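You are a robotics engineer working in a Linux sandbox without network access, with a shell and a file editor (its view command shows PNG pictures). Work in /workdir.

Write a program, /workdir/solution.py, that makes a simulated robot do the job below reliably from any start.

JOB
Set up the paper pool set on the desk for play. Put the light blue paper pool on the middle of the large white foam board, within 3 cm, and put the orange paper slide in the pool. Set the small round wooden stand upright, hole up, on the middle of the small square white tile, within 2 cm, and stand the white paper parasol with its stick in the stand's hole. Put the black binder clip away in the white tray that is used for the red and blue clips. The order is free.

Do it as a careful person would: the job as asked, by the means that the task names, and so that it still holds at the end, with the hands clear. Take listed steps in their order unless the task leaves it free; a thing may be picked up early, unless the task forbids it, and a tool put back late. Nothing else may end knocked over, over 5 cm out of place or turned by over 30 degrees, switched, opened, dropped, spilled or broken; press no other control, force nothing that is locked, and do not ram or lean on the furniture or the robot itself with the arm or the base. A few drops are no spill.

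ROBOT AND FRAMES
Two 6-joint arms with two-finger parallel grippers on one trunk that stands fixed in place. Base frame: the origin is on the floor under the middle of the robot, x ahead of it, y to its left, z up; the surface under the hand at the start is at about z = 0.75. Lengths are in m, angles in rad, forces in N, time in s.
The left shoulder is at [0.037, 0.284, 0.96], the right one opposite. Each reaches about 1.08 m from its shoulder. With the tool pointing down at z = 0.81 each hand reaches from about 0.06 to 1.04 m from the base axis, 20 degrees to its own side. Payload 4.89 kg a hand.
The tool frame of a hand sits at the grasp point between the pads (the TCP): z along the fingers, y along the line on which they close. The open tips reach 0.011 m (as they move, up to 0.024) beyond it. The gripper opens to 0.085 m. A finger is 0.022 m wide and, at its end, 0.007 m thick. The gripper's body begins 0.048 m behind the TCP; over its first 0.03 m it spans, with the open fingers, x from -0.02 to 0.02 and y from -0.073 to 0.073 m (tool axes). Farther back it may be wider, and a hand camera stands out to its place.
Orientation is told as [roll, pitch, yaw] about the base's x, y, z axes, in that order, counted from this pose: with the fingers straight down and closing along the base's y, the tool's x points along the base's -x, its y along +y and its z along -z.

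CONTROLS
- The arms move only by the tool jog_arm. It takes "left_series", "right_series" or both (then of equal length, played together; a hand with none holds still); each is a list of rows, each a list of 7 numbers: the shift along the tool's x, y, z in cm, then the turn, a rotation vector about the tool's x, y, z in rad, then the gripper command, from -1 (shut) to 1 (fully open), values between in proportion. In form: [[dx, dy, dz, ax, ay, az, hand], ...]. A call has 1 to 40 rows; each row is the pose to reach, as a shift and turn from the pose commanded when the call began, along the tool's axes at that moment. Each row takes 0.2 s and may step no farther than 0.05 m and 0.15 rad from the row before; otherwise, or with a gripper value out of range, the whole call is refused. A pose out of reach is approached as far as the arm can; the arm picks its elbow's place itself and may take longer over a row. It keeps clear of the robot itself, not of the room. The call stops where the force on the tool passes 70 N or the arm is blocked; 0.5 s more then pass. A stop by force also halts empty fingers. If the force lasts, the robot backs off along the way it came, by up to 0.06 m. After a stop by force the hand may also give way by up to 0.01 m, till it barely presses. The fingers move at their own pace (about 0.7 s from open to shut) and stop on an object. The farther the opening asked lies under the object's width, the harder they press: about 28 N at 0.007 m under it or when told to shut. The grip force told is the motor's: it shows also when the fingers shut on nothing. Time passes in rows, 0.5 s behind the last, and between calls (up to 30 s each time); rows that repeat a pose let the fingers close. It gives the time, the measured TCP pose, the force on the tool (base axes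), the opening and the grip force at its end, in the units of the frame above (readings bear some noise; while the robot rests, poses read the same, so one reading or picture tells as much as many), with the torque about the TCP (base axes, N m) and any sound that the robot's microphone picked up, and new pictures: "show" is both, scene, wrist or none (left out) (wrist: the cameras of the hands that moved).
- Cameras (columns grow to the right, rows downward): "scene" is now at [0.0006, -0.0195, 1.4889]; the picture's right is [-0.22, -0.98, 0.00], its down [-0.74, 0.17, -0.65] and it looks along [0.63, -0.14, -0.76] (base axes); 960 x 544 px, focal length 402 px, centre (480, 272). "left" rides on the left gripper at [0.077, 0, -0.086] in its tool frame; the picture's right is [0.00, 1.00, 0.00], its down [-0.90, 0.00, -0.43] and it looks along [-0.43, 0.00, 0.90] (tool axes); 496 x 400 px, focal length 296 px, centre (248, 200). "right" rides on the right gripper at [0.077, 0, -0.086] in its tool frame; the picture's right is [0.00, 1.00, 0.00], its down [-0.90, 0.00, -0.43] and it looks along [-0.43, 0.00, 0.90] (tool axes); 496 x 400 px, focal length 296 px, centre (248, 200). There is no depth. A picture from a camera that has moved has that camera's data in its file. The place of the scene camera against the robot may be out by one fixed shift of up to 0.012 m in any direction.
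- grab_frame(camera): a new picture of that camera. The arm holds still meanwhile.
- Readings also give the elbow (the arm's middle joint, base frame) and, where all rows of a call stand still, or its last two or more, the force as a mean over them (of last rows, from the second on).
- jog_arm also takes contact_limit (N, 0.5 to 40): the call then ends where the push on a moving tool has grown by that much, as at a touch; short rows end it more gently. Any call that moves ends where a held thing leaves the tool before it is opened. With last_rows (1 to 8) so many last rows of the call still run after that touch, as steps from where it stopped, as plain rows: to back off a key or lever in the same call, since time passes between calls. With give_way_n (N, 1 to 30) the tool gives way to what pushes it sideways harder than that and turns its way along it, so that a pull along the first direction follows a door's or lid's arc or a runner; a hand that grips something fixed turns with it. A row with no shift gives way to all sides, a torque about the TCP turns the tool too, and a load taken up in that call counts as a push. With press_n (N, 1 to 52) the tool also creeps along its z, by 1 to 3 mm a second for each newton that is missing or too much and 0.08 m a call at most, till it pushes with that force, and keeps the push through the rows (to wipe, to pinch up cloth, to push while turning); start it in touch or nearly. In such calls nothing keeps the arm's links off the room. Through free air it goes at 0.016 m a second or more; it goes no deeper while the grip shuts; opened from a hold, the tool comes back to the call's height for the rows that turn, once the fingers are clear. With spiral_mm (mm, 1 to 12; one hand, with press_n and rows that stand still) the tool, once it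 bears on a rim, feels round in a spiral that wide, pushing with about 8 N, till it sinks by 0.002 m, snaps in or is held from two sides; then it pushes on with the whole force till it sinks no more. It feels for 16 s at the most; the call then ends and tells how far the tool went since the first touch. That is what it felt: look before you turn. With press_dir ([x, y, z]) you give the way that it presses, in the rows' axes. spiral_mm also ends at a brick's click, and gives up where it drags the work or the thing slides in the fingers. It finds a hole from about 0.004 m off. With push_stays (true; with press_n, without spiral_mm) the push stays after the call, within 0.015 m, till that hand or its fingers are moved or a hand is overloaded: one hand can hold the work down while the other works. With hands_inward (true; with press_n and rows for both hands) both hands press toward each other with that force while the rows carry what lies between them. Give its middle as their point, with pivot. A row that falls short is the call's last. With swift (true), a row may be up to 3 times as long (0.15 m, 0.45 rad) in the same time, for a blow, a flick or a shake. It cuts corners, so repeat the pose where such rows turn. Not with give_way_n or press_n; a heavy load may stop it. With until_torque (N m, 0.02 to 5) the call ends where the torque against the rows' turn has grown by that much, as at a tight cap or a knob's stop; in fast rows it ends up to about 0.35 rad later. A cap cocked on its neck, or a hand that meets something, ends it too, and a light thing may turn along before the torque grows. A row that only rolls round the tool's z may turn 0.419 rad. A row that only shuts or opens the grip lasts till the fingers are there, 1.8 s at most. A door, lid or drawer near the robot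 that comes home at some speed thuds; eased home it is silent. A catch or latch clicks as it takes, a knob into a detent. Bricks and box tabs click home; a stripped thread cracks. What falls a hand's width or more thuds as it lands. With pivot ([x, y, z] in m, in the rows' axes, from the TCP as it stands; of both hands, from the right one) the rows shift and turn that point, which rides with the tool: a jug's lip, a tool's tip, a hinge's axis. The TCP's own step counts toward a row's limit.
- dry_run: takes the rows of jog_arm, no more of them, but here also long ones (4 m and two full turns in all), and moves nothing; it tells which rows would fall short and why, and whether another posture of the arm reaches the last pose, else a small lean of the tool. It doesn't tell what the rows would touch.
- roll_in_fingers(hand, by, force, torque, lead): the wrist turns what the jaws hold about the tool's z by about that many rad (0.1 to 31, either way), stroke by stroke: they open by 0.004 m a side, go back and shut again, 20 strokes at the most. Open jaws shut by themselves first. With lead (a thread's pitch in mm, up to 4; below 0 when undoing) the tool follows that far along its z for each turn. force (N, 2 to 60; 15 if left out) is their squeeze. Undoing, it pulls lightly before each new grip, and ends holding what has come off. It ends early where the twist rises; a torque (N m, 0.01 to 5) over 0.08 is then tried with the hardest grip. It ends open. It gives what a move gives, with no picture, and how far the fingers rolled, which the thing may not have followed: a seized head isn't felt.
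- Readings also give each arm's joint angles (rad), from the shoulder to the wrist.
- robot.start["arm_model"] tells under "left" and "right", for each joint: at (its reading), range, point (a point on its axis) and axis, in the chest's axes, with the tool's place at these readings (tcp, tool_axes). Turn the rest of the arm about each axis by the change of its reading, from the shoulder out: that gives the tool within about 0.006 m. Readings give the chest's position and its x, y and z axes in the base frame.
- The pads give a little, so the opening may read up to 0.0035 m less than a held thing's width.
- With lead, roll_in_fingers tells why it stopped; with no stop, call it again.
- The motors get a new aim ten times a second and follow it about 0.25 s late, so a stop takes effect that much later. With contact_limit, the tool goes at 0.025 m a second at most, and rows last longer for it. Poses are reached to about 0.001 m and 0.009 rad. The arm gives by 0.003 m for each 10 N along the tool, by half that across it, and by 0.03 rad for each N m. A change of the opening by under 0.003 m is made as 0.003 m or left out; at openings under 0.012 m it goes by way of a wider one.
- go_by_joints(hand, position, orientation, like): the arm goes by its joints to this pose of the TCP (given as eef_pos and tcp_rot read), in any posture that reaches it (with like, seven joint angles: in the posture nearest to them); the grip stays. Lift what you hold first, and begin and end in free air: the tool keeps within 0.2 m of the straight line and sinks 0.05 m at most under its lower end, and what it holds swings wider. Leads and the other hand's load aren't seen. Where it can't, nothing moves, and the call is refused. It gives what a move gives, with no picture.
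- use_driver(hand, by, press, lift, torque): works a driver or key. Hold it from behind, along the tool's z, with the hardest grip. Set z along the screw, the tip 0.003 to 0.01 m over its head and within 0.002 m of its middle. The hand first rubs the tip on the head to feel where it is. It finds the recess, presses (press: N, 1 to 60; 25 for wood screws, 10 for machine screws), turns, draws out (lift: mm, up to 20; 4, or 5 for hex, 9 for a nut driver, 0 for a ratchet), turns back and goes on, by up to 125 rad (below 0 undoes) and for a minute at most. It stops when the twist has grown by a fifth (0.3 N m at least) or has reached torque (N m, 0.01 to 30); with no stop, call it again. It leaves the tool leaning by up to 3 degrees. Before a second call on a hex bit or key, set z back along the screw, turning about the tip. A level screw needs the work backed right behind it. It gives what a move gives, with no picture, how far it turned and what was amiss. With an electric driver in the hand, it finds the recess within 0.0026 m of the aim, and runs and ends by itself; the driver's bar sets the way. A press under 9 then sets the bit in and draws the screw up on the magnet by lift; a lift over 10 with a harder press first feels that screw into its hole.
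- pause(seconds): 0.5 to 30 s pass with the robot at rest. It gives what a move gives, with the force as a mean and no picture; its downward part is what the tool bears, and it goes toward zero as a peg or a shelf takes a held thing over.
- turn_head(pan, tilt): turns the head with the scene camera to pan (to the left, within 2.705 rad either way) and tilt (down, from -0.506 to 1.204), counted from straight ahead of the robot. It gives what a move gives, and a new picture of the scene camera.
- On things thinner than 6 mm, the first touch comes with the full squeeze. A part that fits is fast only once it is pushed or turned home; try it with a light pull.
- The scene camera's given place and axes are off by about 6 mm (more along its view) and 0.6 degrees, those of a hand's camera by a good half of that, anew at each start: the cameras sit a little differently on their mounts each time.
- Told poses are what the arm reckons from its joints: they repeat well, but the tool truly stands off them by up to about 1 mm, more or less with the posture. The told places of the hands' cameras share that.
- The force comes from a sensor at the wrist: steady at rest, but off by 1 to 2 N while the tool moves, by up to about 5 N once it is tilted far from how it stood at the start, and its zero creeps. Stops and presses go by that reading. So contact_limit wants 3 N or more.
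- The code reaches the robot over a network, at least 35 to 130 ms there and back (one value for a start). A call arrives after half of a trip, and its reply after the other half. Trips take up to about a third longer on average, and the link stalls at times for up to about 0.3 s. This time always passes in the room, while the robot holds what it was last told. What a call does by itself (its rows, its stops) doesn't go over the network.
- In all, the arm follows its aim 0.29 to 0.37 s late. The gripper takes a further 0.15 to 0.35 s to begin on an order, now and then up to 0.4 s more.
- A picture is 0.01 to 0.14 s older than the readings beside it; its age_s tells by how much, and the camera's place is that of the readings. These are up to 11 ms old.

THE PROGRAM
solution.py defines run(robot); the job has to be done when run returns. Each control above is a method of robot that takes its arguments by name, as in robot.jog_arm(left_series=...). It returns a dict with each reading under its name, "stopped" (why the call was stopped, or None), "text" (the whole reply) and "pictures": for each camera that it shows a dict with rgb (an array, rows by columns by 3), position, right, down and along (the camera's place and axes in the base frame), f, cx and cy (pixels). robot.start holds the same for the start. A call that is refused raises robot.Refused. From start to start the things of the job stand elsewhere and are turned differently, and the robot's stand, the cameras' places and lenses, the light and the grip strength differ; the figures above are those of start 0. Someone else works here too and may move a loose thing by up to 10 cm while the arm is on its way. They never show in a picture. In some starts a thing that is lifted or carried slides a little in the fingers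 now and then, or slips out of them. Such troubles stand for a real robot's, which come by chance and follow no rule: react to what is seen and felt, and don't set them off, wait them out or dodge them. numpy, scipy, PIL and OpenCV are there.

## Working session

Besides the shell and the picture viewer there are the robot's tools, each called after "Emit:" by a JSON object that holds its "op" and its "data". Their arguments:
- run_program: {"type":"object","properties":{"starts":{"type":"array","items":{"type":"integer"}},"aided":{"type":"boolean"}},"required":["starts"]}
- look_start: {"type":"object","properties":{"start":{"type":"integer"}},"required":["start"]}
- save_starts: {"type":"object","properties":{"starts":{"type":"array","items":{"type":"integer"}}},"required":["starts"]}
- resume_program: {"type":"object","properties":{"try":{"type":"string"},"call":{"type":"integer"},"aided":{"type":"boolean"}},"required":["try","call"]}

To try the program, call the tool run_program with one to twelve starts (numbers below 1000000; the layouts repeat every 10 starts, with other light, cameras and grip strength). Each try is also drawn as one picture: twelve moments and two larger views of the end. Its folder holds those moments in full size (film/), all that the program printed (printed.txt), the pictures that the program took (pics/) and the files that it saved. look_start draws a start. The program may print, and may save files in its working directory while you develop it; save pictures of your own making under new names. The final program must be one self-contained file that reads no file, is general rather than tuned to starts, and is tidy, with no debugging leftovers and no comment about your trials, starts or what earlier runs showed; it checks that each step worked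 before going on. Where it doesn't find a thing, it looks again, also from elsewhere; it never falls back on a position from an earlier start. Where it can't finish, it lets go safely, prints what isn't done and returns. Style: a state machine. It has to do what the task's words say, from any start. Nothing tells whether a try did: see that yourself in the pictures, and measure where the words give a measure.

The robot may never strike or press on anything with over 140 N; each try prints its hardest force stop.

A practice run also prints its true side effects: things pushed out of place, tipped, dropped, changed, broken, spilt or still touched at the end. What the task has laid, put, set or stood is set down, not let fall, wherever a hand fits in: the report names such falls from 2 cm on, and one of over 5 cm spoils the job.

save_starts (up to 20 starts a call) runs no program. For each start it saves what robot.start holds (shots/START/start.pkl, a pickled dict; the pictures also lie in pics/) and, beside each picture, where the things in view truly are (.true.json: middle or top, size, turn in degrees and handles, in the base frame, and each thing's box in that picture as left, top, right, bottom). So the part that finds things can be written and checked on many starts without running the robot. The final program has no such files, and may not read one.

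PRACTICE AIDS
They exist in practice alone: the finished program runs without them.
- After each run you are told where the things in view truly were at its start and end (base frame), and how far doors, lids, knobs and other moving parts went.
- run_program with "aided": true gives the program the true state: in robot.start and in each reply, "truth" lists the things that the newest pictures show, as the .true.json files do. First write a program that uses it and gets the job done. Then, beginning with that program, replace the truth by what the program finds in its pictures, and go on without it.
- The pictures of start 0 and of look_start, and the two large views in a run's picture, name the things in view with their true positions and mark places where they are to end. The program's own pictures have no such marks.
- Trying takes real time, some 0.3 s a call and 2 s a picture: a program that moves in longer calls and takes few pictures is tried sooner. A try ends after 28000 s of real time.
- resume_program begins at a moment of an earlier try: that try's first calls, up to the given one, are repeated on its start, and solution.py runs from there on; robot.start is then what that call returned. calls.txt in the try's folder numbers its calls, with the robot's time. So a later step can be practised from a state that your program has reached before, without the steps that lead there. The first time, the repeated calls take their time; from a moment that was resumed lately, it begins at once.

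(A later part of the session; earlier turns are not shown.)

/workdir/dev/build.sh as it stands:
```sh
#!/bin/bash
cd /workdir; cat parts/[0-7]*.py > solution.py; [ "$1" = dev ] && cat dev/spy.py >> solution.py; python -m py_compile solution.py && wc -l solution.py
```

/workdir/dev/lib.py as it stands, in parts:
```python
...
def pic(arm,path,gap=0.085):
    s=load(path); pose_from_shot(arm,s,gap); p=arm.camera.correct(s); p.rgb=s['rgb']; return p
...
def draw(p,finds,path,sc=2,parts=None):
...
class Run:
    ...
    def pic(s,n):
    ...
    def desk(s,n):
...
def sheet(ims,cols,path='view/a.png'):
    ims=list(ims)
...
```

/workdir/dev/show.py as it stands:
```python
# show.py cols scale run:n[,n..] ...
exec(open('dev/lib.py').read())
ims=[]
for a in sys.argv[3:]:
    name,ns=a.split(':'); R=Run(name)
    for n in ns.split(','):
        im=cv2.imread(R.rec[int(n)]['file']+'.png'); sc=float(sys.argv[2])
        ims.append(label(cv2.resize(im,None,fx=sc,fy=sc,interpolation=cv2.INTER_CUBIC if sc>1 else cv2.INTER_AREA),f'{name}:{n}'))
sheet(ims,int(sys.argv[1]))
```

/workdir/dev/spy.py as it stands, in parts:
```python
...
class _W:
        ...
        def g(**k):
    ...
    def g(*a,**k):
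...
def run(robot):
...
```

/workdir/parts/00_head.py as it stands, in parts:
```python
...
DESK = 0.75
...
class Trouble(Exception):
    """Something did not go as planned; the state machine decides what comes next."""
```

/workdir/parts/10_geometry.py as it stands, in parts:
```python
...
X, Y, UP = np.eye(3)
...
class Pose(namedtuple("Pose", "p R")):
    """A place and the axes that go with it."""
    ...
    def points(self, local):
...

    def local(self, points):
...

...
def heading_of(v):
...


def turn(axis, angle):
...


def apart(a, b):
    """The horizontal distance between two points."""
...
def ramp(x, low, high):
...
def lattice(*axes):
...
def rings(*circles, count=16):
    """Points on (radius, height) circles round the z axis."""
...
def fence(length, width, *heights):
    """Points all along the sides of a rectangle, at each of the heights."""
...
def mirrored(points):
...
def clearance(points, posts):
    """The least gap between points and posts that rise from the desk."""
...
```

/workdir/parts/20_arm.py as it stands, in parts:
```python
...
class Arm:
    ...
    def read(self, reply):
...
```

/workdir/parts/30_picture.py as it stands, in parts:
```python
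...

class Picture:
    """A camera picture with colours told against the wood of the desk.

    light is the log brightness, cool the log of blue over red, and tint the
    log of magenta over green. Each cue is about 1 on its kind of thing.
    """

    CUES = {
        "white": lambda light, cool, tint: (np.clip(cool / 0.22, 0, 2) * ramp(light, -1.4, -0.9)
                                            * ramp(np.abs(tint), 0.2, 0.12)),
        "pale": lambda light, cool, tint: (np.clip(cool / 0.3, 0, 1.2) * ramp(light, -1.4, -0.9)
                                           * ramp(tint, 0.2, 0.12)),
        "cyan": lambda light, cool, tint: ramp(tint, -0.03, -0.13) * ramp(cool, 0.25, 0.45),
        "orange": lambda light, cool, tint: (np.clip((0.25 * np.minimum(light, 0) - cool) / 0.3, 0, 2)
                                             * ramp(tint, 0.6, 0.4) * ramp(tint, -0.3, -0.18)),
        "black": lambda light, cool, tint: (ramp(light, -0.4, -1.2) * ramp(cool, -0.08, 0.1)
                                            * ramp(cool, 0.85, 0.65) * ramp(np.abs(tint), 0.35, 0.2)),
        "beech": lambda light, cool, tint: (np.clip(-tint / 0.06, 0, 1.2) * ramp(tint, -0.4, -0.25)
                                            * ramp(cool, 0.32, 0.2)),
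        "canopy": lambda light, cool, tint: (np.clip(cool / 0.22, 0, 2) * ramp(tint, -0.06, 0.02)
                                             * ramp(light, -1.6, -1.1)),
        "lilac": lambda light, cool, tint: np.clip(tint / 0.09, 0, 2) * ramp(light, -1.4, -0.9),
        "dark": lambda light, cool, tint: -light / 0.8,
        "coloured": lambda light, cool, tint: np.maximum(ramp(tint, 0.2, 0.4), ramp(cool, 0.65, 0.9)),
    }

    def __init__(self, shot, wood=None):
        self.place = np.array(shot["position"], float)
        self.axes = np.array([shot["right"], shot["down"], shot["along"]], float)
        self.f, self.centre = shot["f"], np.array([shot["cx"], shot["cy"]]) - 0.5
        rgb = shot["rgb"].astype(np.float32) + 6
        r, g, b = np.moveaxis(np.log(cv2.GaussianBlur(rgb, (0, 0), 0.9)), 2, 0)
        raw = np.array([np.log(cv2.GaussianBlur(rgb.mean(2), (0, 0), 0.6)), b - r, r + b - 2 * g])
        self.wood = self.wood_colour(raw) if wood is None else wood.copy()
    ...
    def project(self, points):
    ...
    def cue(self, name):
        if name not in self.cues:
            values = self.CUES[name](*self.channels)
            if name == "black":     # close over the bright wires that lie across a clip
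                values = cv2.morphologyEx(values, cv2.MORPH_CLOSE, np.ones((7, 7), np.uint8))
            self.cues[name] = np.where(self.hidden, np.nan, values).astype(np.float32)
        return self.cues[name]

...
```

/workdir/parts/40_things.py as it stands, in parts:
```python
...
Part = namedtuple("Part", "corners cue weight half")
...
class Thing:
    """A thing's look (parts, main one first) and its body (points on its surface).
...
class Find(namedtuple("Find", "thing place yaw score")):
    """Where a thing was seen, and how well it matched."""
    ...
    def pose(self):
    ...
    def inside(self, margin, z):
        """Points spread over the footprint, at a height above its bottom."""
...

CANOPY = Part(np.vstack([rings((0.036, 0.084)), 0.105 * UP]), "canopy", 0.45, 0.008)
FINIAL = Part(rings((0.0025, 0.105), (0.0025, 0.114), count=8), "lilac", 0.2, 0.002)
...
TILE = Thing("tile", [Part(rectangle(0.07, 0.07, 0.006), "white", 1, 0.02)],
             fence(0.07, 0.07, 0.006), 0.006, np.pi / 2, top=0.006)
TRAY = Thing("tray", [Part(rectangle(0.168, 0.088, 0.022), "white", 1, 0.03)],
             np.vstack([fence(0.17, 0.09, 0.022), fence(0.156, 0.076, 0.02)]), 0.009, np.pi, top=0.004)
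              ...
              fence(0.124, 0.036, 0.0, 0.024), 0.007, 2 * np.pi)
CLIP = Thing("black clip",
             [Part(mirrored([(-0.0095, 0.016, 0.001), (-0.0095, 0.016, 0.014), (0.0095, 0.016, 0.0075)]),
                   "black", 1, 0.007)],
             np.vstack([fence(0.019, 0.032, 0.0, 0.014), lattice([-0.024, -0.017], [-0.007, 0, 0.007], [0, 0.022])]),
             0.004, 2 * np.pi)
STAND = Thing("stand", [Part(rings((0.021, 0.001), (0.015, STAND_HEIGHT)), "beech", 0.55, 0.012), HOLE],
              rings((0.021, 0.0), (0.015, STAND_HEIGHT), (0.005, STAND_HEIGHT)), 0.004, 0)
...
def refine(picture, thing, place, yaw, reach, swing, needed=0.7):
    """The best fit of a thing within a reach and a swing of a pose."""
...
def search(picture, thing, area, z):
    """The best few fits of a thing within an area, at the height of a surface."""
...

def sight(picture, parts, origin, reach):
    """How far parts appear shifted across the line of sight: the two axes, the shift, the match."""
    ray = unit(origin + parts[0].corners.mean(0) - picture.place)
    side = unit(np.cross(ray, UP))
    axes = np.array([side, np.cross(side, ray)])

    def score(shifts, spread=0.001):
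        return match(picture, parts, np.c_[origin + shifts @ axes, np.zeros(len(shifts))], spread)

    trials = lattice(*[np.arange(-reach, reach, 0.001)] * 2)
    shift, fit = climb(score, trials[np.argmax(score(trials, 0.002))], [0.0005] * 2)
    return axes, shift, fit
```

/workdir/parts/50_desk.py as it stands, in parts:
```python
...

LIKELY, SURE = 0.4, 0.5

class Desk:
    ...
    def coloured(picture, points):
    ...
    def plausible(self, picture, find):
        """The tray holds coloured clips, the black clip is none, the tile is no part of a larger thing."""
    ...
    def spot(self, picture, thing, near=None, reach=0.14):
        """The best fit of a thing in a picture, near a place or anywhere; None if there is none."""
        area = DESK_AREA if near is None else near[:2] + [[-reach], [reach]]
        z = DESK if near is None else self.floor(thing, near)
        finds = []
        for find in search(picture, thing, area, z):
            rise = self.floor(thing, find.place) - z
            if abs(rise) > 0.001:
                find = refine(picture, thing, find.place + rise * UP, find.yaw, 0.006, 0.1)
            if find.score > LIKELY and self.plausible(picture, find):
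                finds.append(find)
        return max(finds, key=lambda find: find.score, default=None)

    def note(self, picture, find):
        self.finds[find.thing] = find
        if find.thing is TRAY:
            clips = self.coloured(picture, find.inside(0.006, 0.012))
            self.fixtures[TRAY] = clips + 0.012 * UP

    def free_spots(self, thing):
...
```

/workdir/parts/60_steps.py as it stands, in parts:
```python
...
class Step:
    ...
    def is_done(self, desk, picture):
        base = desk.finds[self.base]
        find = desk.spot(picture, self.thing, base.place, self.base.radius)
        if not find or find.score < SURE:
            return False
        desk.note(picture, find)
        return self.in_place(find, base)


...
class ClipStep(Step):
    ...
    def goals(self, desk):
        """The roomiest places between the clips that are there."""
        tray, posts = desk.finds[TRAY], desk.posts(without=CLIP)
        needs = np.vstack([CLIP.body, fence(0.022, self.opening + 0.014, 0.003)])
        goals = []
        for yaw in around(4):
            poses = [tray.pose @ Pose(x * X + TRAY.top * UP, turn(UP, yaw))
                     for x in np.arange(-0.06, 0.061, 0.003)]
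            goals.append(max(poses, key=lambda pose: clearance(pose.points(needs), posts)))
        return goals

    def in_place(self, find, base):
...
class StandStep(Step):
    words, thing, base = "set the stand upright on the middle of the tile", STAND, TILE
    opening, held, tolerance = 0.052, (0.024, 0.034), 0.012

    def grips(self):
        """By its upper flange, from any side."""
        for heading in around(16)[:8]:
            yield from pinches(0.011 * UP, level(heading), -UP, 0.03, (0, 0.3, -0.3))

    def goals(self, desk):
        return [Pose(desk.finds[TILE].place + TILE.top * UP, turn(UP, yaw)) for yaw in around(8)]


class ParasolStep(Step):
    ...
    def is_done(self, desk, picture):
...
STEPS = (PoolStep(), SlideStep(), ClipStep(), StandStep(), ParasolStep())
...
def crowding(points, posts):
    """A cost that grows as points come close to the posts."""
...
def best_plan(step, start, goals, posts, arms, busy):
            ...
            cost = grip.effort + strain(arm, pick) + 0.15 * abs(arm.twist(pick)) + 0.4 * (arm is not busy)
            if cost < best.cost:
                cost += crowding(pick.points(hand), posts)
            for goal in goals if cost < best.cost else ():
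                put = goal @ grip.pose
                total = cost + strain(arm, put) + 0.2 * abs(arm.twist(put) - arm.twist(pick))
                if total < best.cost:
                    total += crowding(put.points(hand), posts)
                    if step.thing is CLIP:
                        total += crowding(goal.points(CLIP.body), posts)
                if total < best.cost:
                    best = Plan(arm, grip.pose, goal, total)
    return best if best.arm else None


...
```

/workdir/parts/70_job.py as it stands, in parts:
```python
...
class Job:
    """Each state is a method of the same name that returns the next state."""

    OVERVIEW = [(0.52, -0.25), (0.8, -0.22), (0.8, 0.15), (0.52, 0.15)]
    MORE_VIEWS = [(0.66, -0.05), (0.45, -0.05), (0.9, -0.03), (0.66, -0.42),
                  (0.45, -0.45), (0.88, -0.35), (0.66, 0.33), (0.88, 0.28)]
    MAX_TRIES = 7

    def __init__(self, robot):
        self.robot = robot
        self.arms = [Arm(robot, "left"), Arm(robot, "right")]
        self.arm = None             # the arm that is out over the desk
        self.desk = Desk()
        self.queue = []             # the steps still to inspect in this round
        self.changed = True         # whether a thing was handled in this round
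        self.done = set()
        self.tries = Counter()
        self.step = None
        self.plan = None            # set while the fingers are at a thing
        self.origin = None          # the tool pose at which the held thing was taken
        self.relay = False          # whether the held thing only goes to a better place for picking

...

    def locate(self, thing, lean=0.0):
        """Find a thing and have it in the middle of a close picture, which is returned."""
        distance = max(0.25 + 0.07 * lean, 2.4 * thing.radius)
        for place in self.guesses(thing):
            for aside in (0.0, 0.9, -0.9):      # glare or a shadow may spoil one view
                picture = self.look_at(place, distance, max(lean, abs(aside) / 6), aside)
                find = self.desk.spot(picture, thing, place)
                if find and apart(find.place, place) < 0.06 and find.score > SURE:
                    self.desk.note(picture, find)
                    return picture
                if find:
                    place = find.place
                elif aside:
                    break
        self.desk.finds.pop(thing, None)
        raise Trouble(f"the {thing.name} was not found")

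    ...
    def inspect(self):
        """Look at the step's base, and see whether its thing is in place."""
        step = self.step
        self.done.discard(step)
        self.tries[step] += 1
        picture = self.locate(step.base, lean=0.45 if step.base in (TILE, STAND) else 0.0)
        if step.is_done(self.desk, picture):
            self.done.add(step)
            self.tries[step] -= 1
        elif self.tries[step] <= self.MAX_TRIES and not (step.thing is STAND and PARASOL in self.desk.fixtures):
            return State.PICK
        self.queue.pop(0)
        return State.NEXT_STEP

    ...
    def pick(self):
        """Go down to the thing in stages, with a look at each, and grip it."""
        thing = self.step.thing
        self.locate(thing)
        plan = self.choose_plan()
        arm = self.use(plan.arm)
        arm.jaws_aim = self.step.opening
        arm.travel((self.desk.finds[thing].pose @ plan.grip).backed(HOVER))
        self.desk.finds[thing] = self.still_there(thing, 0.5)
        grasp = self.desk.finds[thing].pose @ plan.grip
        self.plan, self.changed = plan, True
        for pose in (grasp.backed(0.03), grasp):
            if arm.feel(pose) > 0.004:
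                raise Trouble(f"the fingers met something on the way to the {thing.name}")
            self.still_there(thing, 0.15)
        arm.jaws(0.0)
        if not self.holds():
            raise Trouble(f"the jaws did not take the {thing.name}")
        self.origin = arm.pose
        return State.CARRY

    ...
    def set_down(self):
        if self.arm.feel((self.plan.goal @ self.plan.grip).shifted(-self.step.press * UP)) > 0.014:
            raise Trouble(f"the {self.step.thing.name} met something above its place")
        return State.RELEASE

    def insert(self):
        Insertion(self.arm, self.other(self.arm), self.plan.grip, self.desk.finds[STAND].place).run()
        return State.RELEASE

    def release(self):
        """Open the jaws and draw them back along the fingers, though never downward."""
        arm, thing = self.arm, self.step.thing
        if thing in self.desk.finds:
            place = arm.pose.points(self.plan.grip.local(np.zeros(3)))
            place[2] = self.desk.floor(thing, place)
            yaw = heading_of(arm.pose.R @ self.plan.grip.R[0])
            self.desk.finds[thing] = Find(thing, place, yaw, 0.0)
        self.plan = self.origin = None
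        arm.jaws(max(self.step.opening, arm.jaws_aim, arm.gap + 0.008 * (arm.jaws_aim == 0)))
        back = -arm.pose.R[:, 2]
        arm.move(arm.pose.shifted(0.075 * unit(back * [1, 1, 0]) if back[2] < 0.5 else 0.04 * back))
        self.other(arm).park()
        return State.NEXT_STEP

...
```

View /workdir/view/a.png

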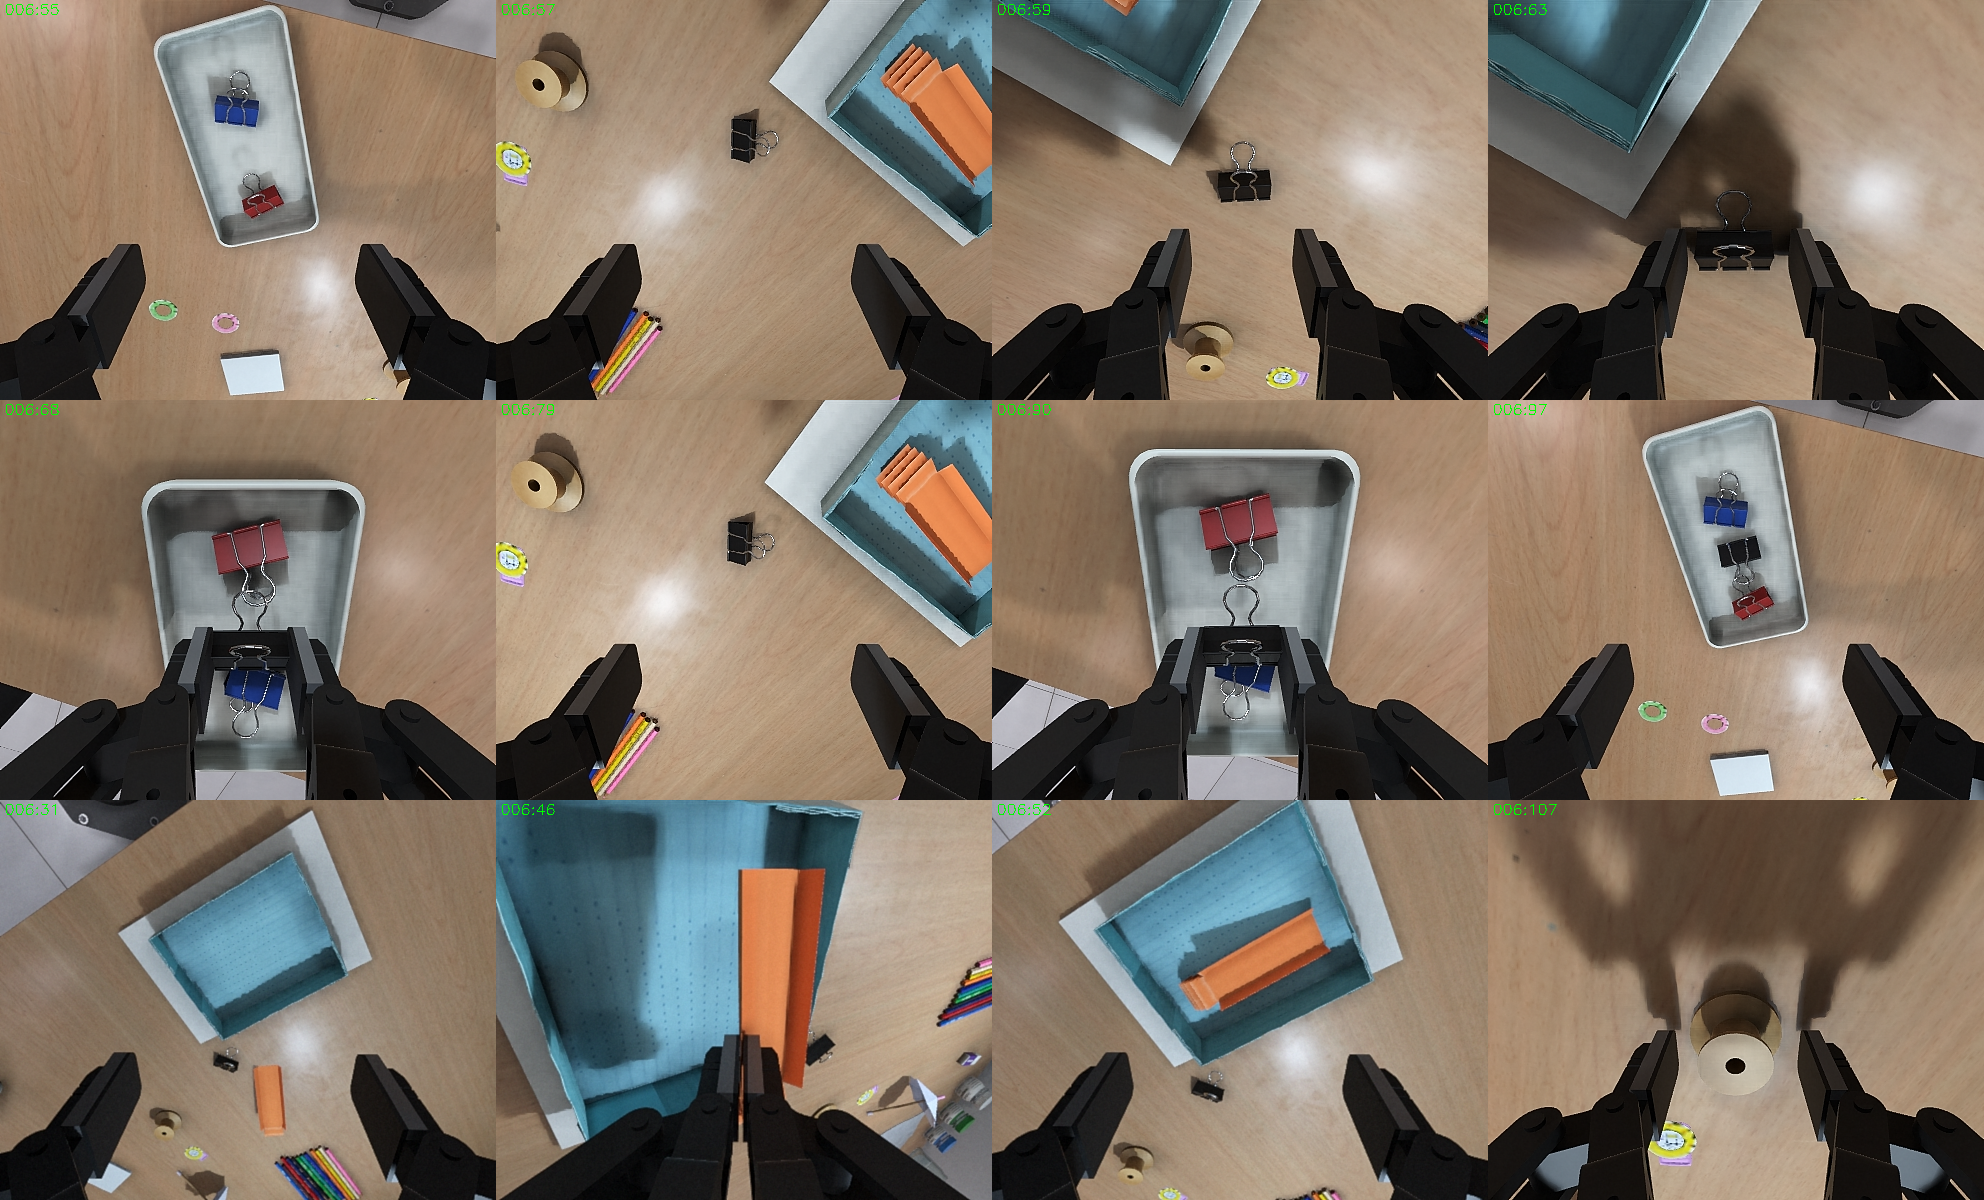

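```bash
cd /workdir; python dev/show.py 4 1 006:208,211,215,222,224,227,229,232,238,246,99,240
```

```text
(no output)
```

View /workdir/view/a.png

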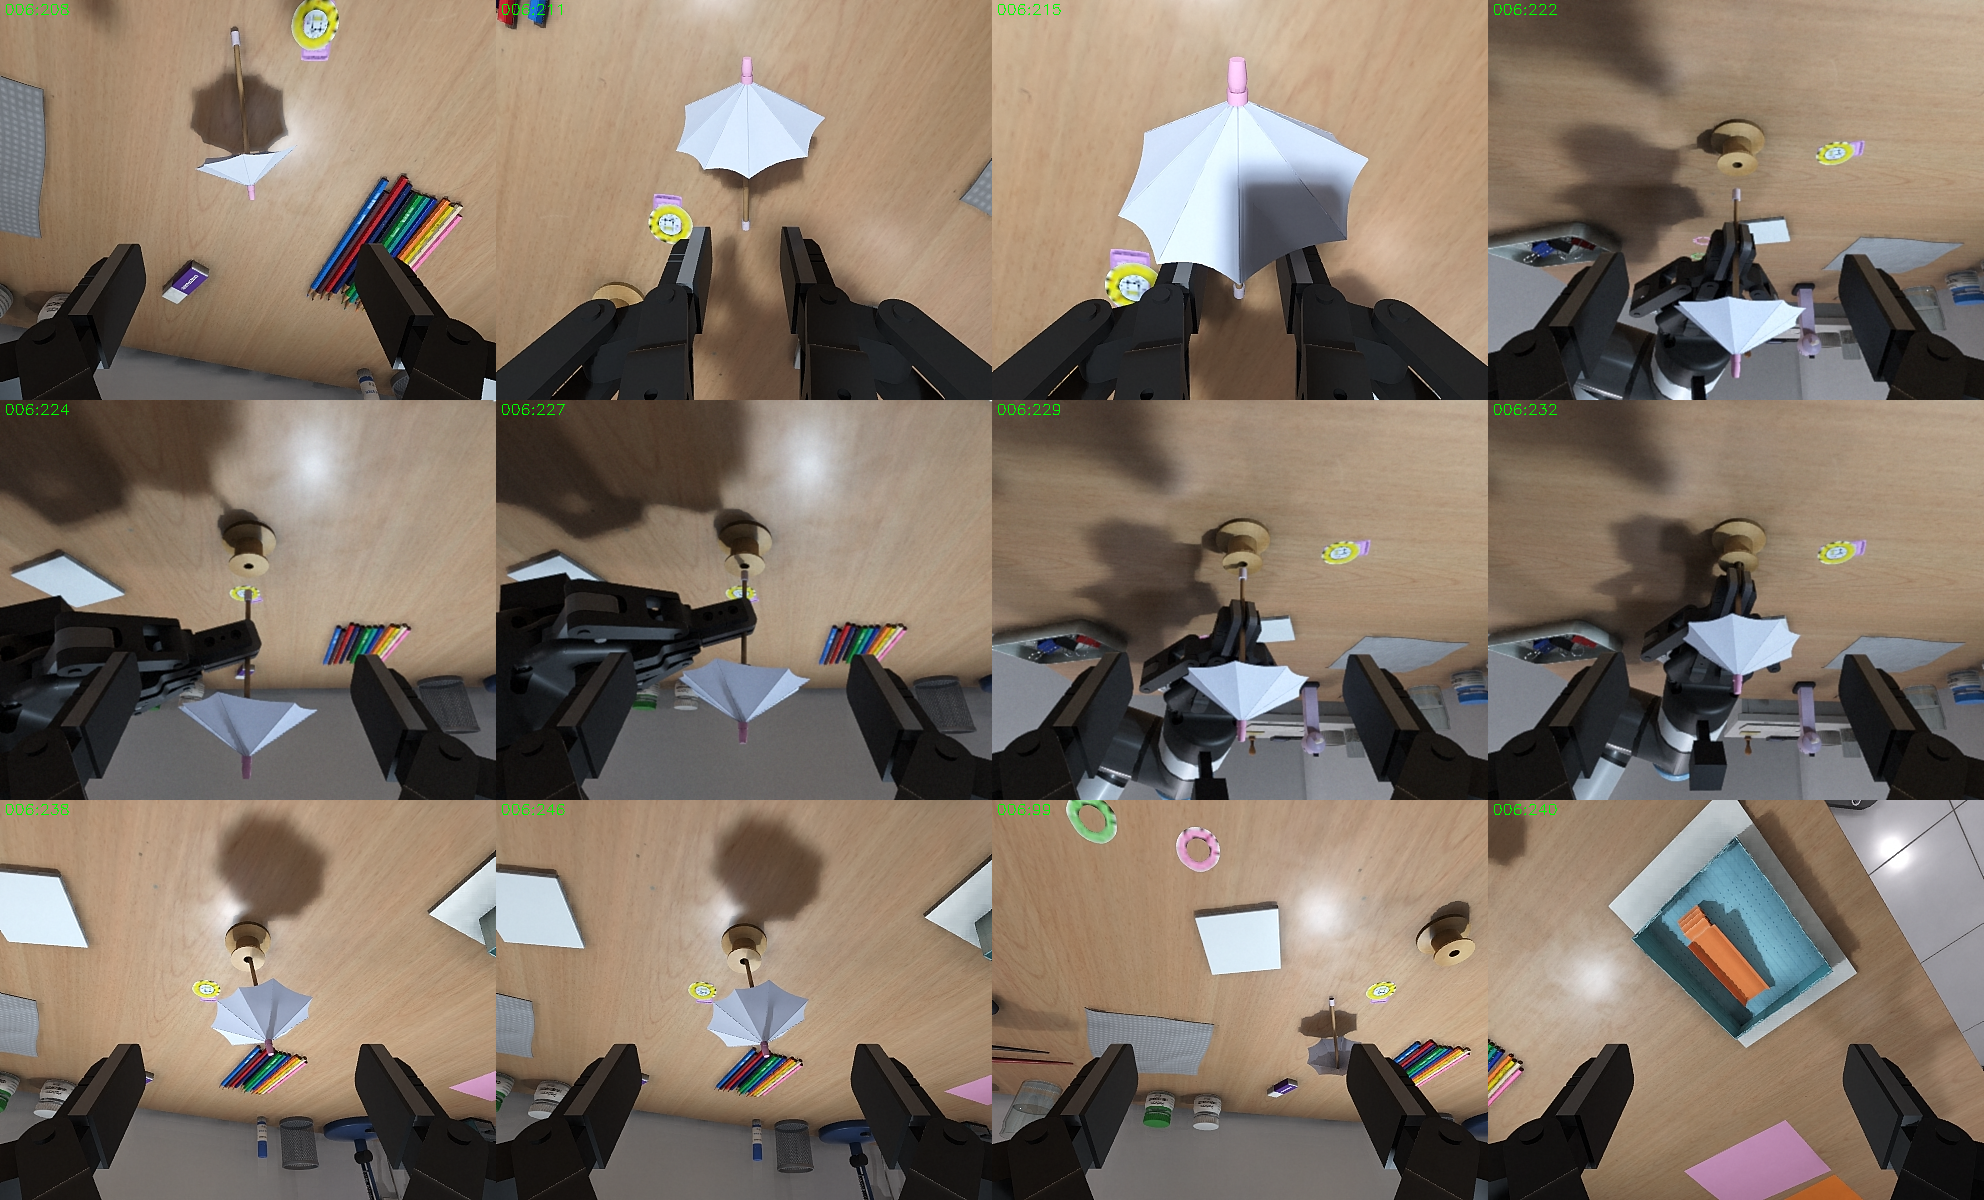

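```bash
cd /workdir; cat > dev/sub.py <<'E'
def sub(f,a,b):
    import glob
    f=glob.glob(f'/workdir/parts/{f}*')[0] if not '/' in f else f
    s=open(f).read(); assert s.count(a)==1,(f,s.count(a),a); open(f,'w').write(s.replace(a,b))
E
python - <<'E'
exec(open('dev/sub.py').read())
sub('30','''        "coloured": lambda light, cool, tint: np.maximum(ramp(tint, 0.2, 0.4), ramp(cool, 0.65, 0.9)),
''','''        "coloured": lambda light, cool, tint: np.maximum(ramp(tint, 0.2, 0.4), ramp(cool, 0.65, 0.9)),
        "wire": lambda light, cool, tint: closed(light) + closed(-light),
''')
sub('30','''class Picture:''','''def closed(image):
    """The image with its thin dark lines filled in."""
    return cv2.morphologyEx(image, cv2.MORPH_CLOSE, np.ones((7, 7), np.uint8))


class Picture:''')
sub('30','''            if name == "black":     # close over the bright wires that lie across a clip
                values = cv2.morphologyEx(values, cv2.MORPH_CLOSE, np.ones((7, 7), np.uint8))
''','')
sub('30','''        "black": lambda light, cool, tint: (ramp(light, -0.4, -1.2) * ramp(cool, -0.08, 0.1)
                                            * ramp(cool, 0.85, 0.65) * ramp(np.abs(tint), 0.35, 0.2)),''',
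'''        "black": lambda light, cool, tint: closed(ramp(light, -0.4, -1.2) * ramp(cool, -0.08, 0.1)
                                                  * ramp(cool, 0.85, 0.65) * ramp(np.abs(tint), 0.35, 0.2)),''')
sub('30','lambda light, cool, tint: np.maximum(ramp(tint, 0.2, 0.4), ramp(cool, 0.65, 0.9)),','lambda light, cool, tint: closed(np.maximum(ramp(tint, 0.2, 0.4), ramp(cool, 0.65, 0.9))),')
sub('40','''CLIP = Thing("black clip",
             [Part(mirrored([(-0.0095, 0.016, 0.001), (-0.0095, 0.016, 0.014), (0.0095, 0.016, 0.0075)]),
                   "black", 1, 0.007)],
             np.vstack([fence(0.019, 0.032, 0.0, 0.014), lattice([-0.024, -0.017], [-0.007, 0, 0.007], [0, 0.022])]),
             0.004, 2 * np.pi)
''','''CLIP = Thing("black clip", [Part(CLIP_WEDGE, "black", 1, 0.007)], CLIP_BODY, 0.004, 2 * np.pi)
OTHER_CLIP = Thing("coloured clip", [Part(CLIP_WEDGE, "coloured", 1, 0.007)], CLIP_BODY, 0.004, 2 * np.pi)
''')
sub('40','''CANOPY = Part(''','''CLIP_WEDGE = mirrored([(-0.0095, 0.016, 0.001), (-0.0095, 0.016, 0.014), (0.0095, 0.016, 0.0075)])
WIRE_LOOP = rings((0.0065, 0.001), (0.0045, 0.001)) - 0.0195 * X
CLIP_BODY = np.vstack([fence(0.019, 0.032, 0.0, 0.014), WIRE_LOOP[:16:2], rings((0.006, 0.022), count=8) - 0.011 * X])

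CANOPY = Part(''')
sub('40','''def sight(''','''def wires_behind(picture, find):
    """A clip looks much the same both ways round; the loop of its wire tells which is right."""
    both = [find, find._replace(yaw=find.yaw + np.pi)]
    best = max(both, key=lambda way: np.nansum(picture.values("wire", way.pose.points(WIRE_LOOP))))
    return refine(picture, find.thing, best.place, best.yaw, 0.004, 0.1)


def sight(''')
sub('50','''            if find.score > LIKELY and self.plausible(picture, find):
                finds.append(find)
''','''            if find.score > LIKELY and self.plausible(picture, find):
                finds.append(wires_behind(picture, find) if thing is CLIP else find)
''')
sub('50','''            clips = self.coloured(picture, find.inside(0.006, 0.012))
            self.fixtures[TRAY] = clips + 0.012 * UP
''','''            clips = search(picture, OTHER_CLIP, find.place[:2] + [[-0.08], [0.08]], DESK + TRAY.top)
            self.fixtures[TRAY] = np.vstack([self.coloured(picture, find.inside(0.008, 0.012)),
                                             *[wires_behind(picture, clip).body for clip in clips]])
''')
sub('50','LIKELY, SURE = 0.4, 0.5','LIKELY, SURE = 0.35, 0.5')
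sub('50','''    def note(self, picture, find):''','''    def trusts(self, find):
        """A poorer match will do where a good one was before."""
        known = self.finds.get(find.thing)
        return find.score > SURE or (known and known.trusted and apart(known.place, find.place) < 0.012)

    def note(self, picture, find):''')
sub('50','''        self.finds[find.thing] = find
        if find.thing''','''        known = self.finds.get(find.thing)
        if known and apart(known.place, find.place) < 0.012:
            find = find._replace(score=max(find.score, known.score))
        self.finds[find.thing] = find
        if find.thing''')
sub('50','(known and known.trusted and apart','(known and known.score > SURE and apart')
sub('60','''        if not find or find.score < SURE:''','''        if not find or not desk.trusts(find):''')
sub('60','''        tray, posts = desk.finds[TRAY], desk.posts(without=CLIP)
        needs = np.vstack([CLIP.body, fence(0.022, self.opening + 0.014, 0.003)])
        goals = []
        for yaw in around(4):
            poses = [tray.pose @ Pose(x * X + TRAY.top * UP, turn(UP, yaw))
                     for x in np.arange(-0.06, 0.061, 0.003)]
            goals.append(max(poses, key=lambda pose: clearance(pose.points(needs), posts)))
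        return goals
''','''        tray = desk.finds[TRAY]
        posts = np.vstack([tray.body, desk.fixtures[TRAY]])
        needs = np.vstack([CLIP.body, fence(0.022, self.opening + 0.014, 0.003)])
        spots = lattice(np.arange(-0.06, 0.061, 0.003), [-0.004, 0, 0.004], [TRAY.top])
        poses = [tray.pose @ Pose(spot, turn(UP, half + yaw))
                 for spot in spots for half in around(2) for yaw in (-0.5, -0.25, 0, 0.25, 0.5)]
        room = np.array([clearance(pose.points(needs), posts) for pose in poses])
        return [poses[k] for k in np.argsort(-room)[:6] if room[k] > room.max() - 0.001]
''')
sub('60','''                    if step.thing is CLIP:
                        total += crowding(goal.points(CLIP.body), posts)
''','')
sub('60','0.052, (0.024, 0.034), 0.012','0.048, (0.018, 0.033), 0.012')
sub('60','''"""By its upper flange, from any side."""''','''"""By its waist, from any side."""''')
sub('60','-UP, 0.03, (0, 0.3, -0.3))','-UP, 0.022, (0, 0.3, -0.3))')
sub('70','''    def locate(self, thing, lean=0.0):''','''    def locate(self, thing, lean=0.0, first=0):''')
sub('70','''            for aside in (0.0, 0.9, -0.9):      # glare or a shadow may spoil one view
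''','''            for turn_count, aside in enumerate(np.roll(self.ASIDES, -first)):
''')
sub('70','''if find and apart(find.place, place) < 0.06 and find.score > SURE:''','''if find and apart(find.place, place) < 0.06 and self.desk.trusts(find):''')
sub('70','''                elif aside:
''','''                elif turn_count:
''')
sub('70','''    MAX_TRIES = 7
''','''    ASIDES = (0.0, 0.9, -0.9)       # glare or a shadow may spoil the view from one side
    MAX_TRIES = 7
''')
sub('70','''        picture = self.locate(step.base, lean=0.45 if step.base in (TILE, STAND) else 0.0)
        if step.is_done(self.desk, picture):
''','''        lean = 0.45 if step.base in (TILE, STAND) else 0.0
        views = range(len(self.ASIDES) if step in self.placed else 1)
        if any(step.is_done(self.desk, self.locate(step.base, lean, view)) for view in views):
''')
sub('70','''        self.done = set()
''','''        self.placed = set()         # the steps whose things were let go at their goals
        self.done = set()
''')
sub('70','''        thing = self.step.thing
        self.locate(thing)
''','''        thing = self.step.thing
        self.placed.discard(self.step)
        self.locate(thing)
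''')
sub('70','''            raise Trouble(f"the {self.step.thing.name} met something above its place")
''','''            raise Trouble(f"the {self.step.thing.name} met something above its place")
        if not self.relay:
            self.placed.add(self.step)
''')
sub('70','''self.desk.finds[STAND].place).run()
''','''self.desk.finds[STAND].place).run()
        self.placed.add(self.step)
''')
sub('70','self.desk.finds[thing] = Find(thing, place, yaw, 0.0)','self.desk.finds[thing] = self.desk.finds[thing]._replace(place=place, yaw=yaw)')
E
cat > dev/t3.py <<'E'
exec(open('dev/lib.py').read())
R=Run('006'); ims=[]
for n in (55,57,79,97):
    p=R.pic(n); D=R.desk(n); fs=[]
    if n in(55,97):
        f=D.spot(p,TRAY,D.finds[TRAY].place); D.note(p,f); fs.append(f)
    if n!=55: fs.append(D.spot(p,CLIP,D.finds[CLIP].place))
    im=draw(p,fs,None,2)
    def dots(P,c):
        for q in p.project(P): cv2.circle(im,tuple(((q+.5)*2).astype(int)),1,c,-1)
    if n in(55,97): dots(D.fixtures[TRAY],(0,255,255))
    if n!=55: dots(fs[-1].body,(255,0,255)); print(fs[-1][1:],[np.nanmean(p.values('wire',fs[-1]._replace(yaw=fs[-1].yaw+a).pose.points(WIRE_LOOP))) for a in (0,np.pi)])
    if n==55:
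        t0=time.time(); G=STEPS[2].goals(D); print(time.time()-t0,[(D.finds[TRAY].pose.local(g.p).round(3),round(np.degrees(heading_of(g.R[:,0])-D.finds[TRAY].yaw)),clearance(g.points(CLIP.body),D.fixtures[TRAY])) for g in G]); dots(G[0].points(CLIP.body),(255,0,255))
    ims.append(im[:520,200:800])
sheet(ims,2)
E
python dev/t3.py; python dev/ev1.py | grep -A3 "black clip"
```

```text
0.45107269287109375 [(array([ 0.015, -0.004,  0.004]), 0, 0.00457140716527097), (array([ 0.003, -0.004,  0.004]), 151, 0.006103663533239488), (array([0.015, 0.   , 0.004]), 0, 0.0037676219586223695), (array([ 0.012, -0.004,  0.004]), 14, 0.004070414198958793), (array([ 0.015, -0.004,  0.004]), 14, 0.004182567891180773), (array([0.009, 0.004, 0.004]), -151, 0.004111793251138583)]
(array([0.6595, 0.0408, 0.75  ]), np.float64(5.321343692910074), np.float64(0.8019905911551581)) [np.float32(0.25666484), np.float32(0.021125458)]
(array([0.6599, 0.042 , 0.75  ]), np.float64(5.326824051984828), np.float64(0.8001851035488976)) [np.float32(0.25765738), np.float32(0.016893266)]
(array([ 0.4808, -0.3302,  0.754 ]), np.float64(3.595864974459374), np.float64(0.8939127908812629)) [np.float32(0.3409373), np.float32(0.09563234)]
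black clip t0.12 err [ 2.3 10.2] 
   good [33, 37, 49, 53, 53, 55, 55, 56, 58, 64, 68, 71, 71, 72, 72, 74, 79, 79, 81, 82, 84, 89] 
   yaw [-3, 2, 1, 3, 178, -1, 180, 1, 1, 1, -178, -2, 1, -2, 11, 179, -180, -178, -3, 1, -178, 2] 
   bad [(44, 18, 1.05, 0.45), (42, 6, 1.05, 0.4), (40, 2, 1.06, 0.45), (37, 16, 0.83, 0.2)]
```

View /workdir/view/a.png

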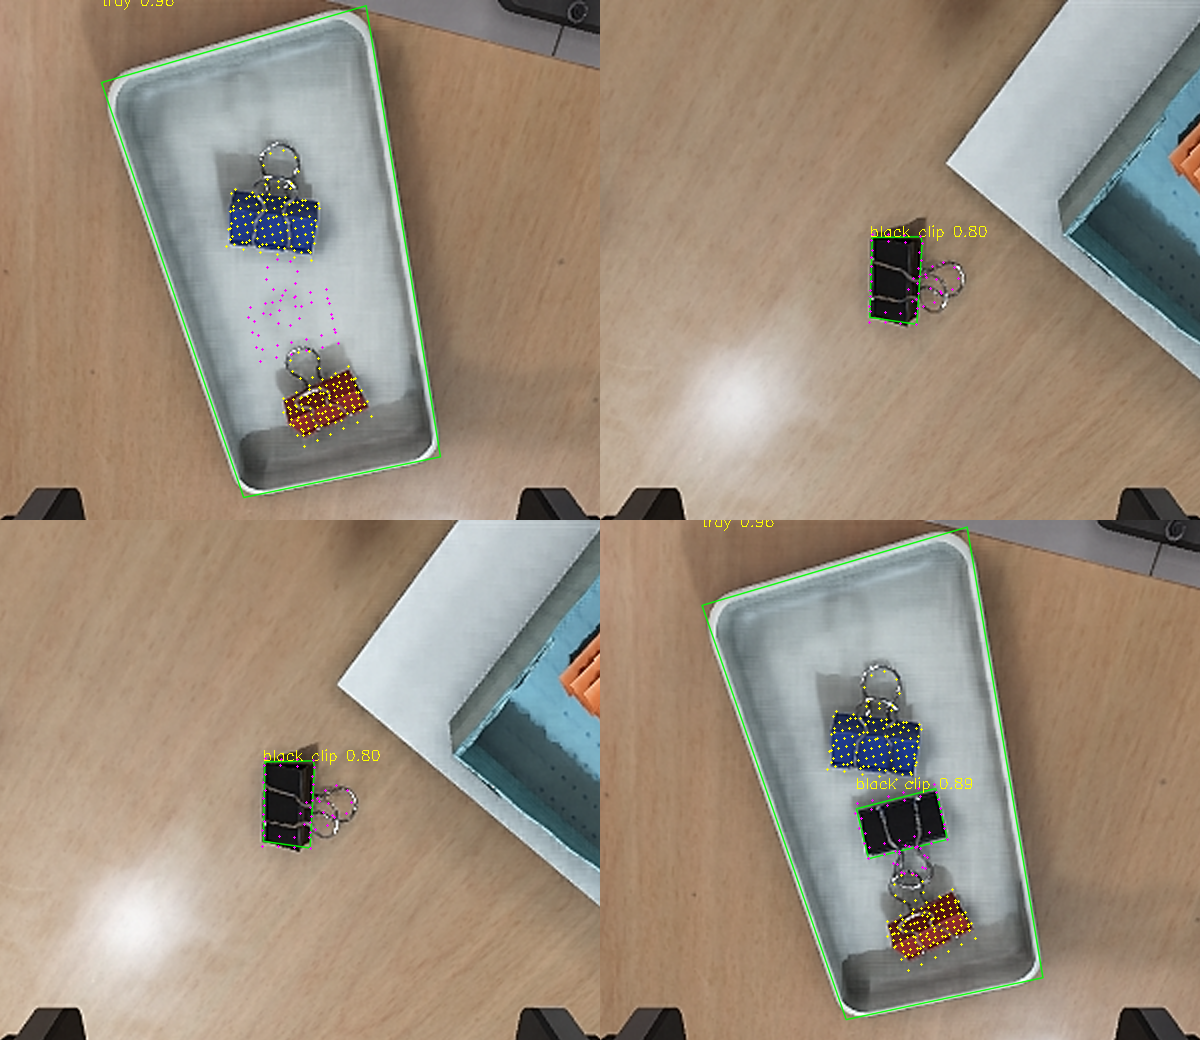

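```bash
cd /workdir; sed -i 's/rings((0.006, 0.022), count=8) - 0.011 \* X/rings((0.006, 0.022), count=8) - 0.0125 * X/' parts/40_things.py; python dev/plan.py 2>/dev/null | grep -E "FAIL|RELAY|cannot|bad [1-9]|clip"; dev/build.sh dev
```

```text
  black clip left  cost 2.34 lean  0 twist -0.59>-1.79 clr  16   8 lift 0.030 bend 0.00 bad 0 t 0.3 0.1  
  black clip left  cost 2.55 lean  0 twist  1.12> 2.58 clr  97   8 lift 0.030 bend 0.01 bad 0 t 0.3 0.1  
  black clip left  cost 2.42 lean  0 twist  1.48> 0.80 clr  31   8 lift 0.029 bend 0.01 bad 0 t 0.3 0.1  
  black clip right cost 2.34 lean nan twist -0.77>-1.31 clr  40   8 lift 0.029 bend 0.00 bad 0 t 0.2 0.1  
  black clip left  cost 2.69 lean  0 twist  0.85> 0.44 clr 103   8 lift 0.034 bend 0.00 bad 0 t 0.2 0.1  
  black clip right cost 2.20 lean  0 twist  0.46> 1.46 clr  17   8 lift 0.030 bend 0.01 bad 0 t 0.3 0.1  
  black clip right cost 1.93 lean  0 twist -0.10> 0.04 clr  42   8 lift 0.030 bend 0.00 bad 0 t 0.3 0.1  
  black clip right cost 2.12 lean  0 twist  0.13> 1.11 clr  31   8 lift 0.030 bend 0.00 bad 0 t 0.2 0.1  
  black clip right cost 2.22 lean  0 twist -0.37>-1.70 clr  60   8 lift 0.034 bend 0.00 bad 0 t 0.3 0.1  
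  black clip right cost 2.16 lean nan twist -0.47>-1.46 clr  19   8 lift 0.030 bend 0.00 bad 0 t 0.3 0.1  
1339 solution.py
```

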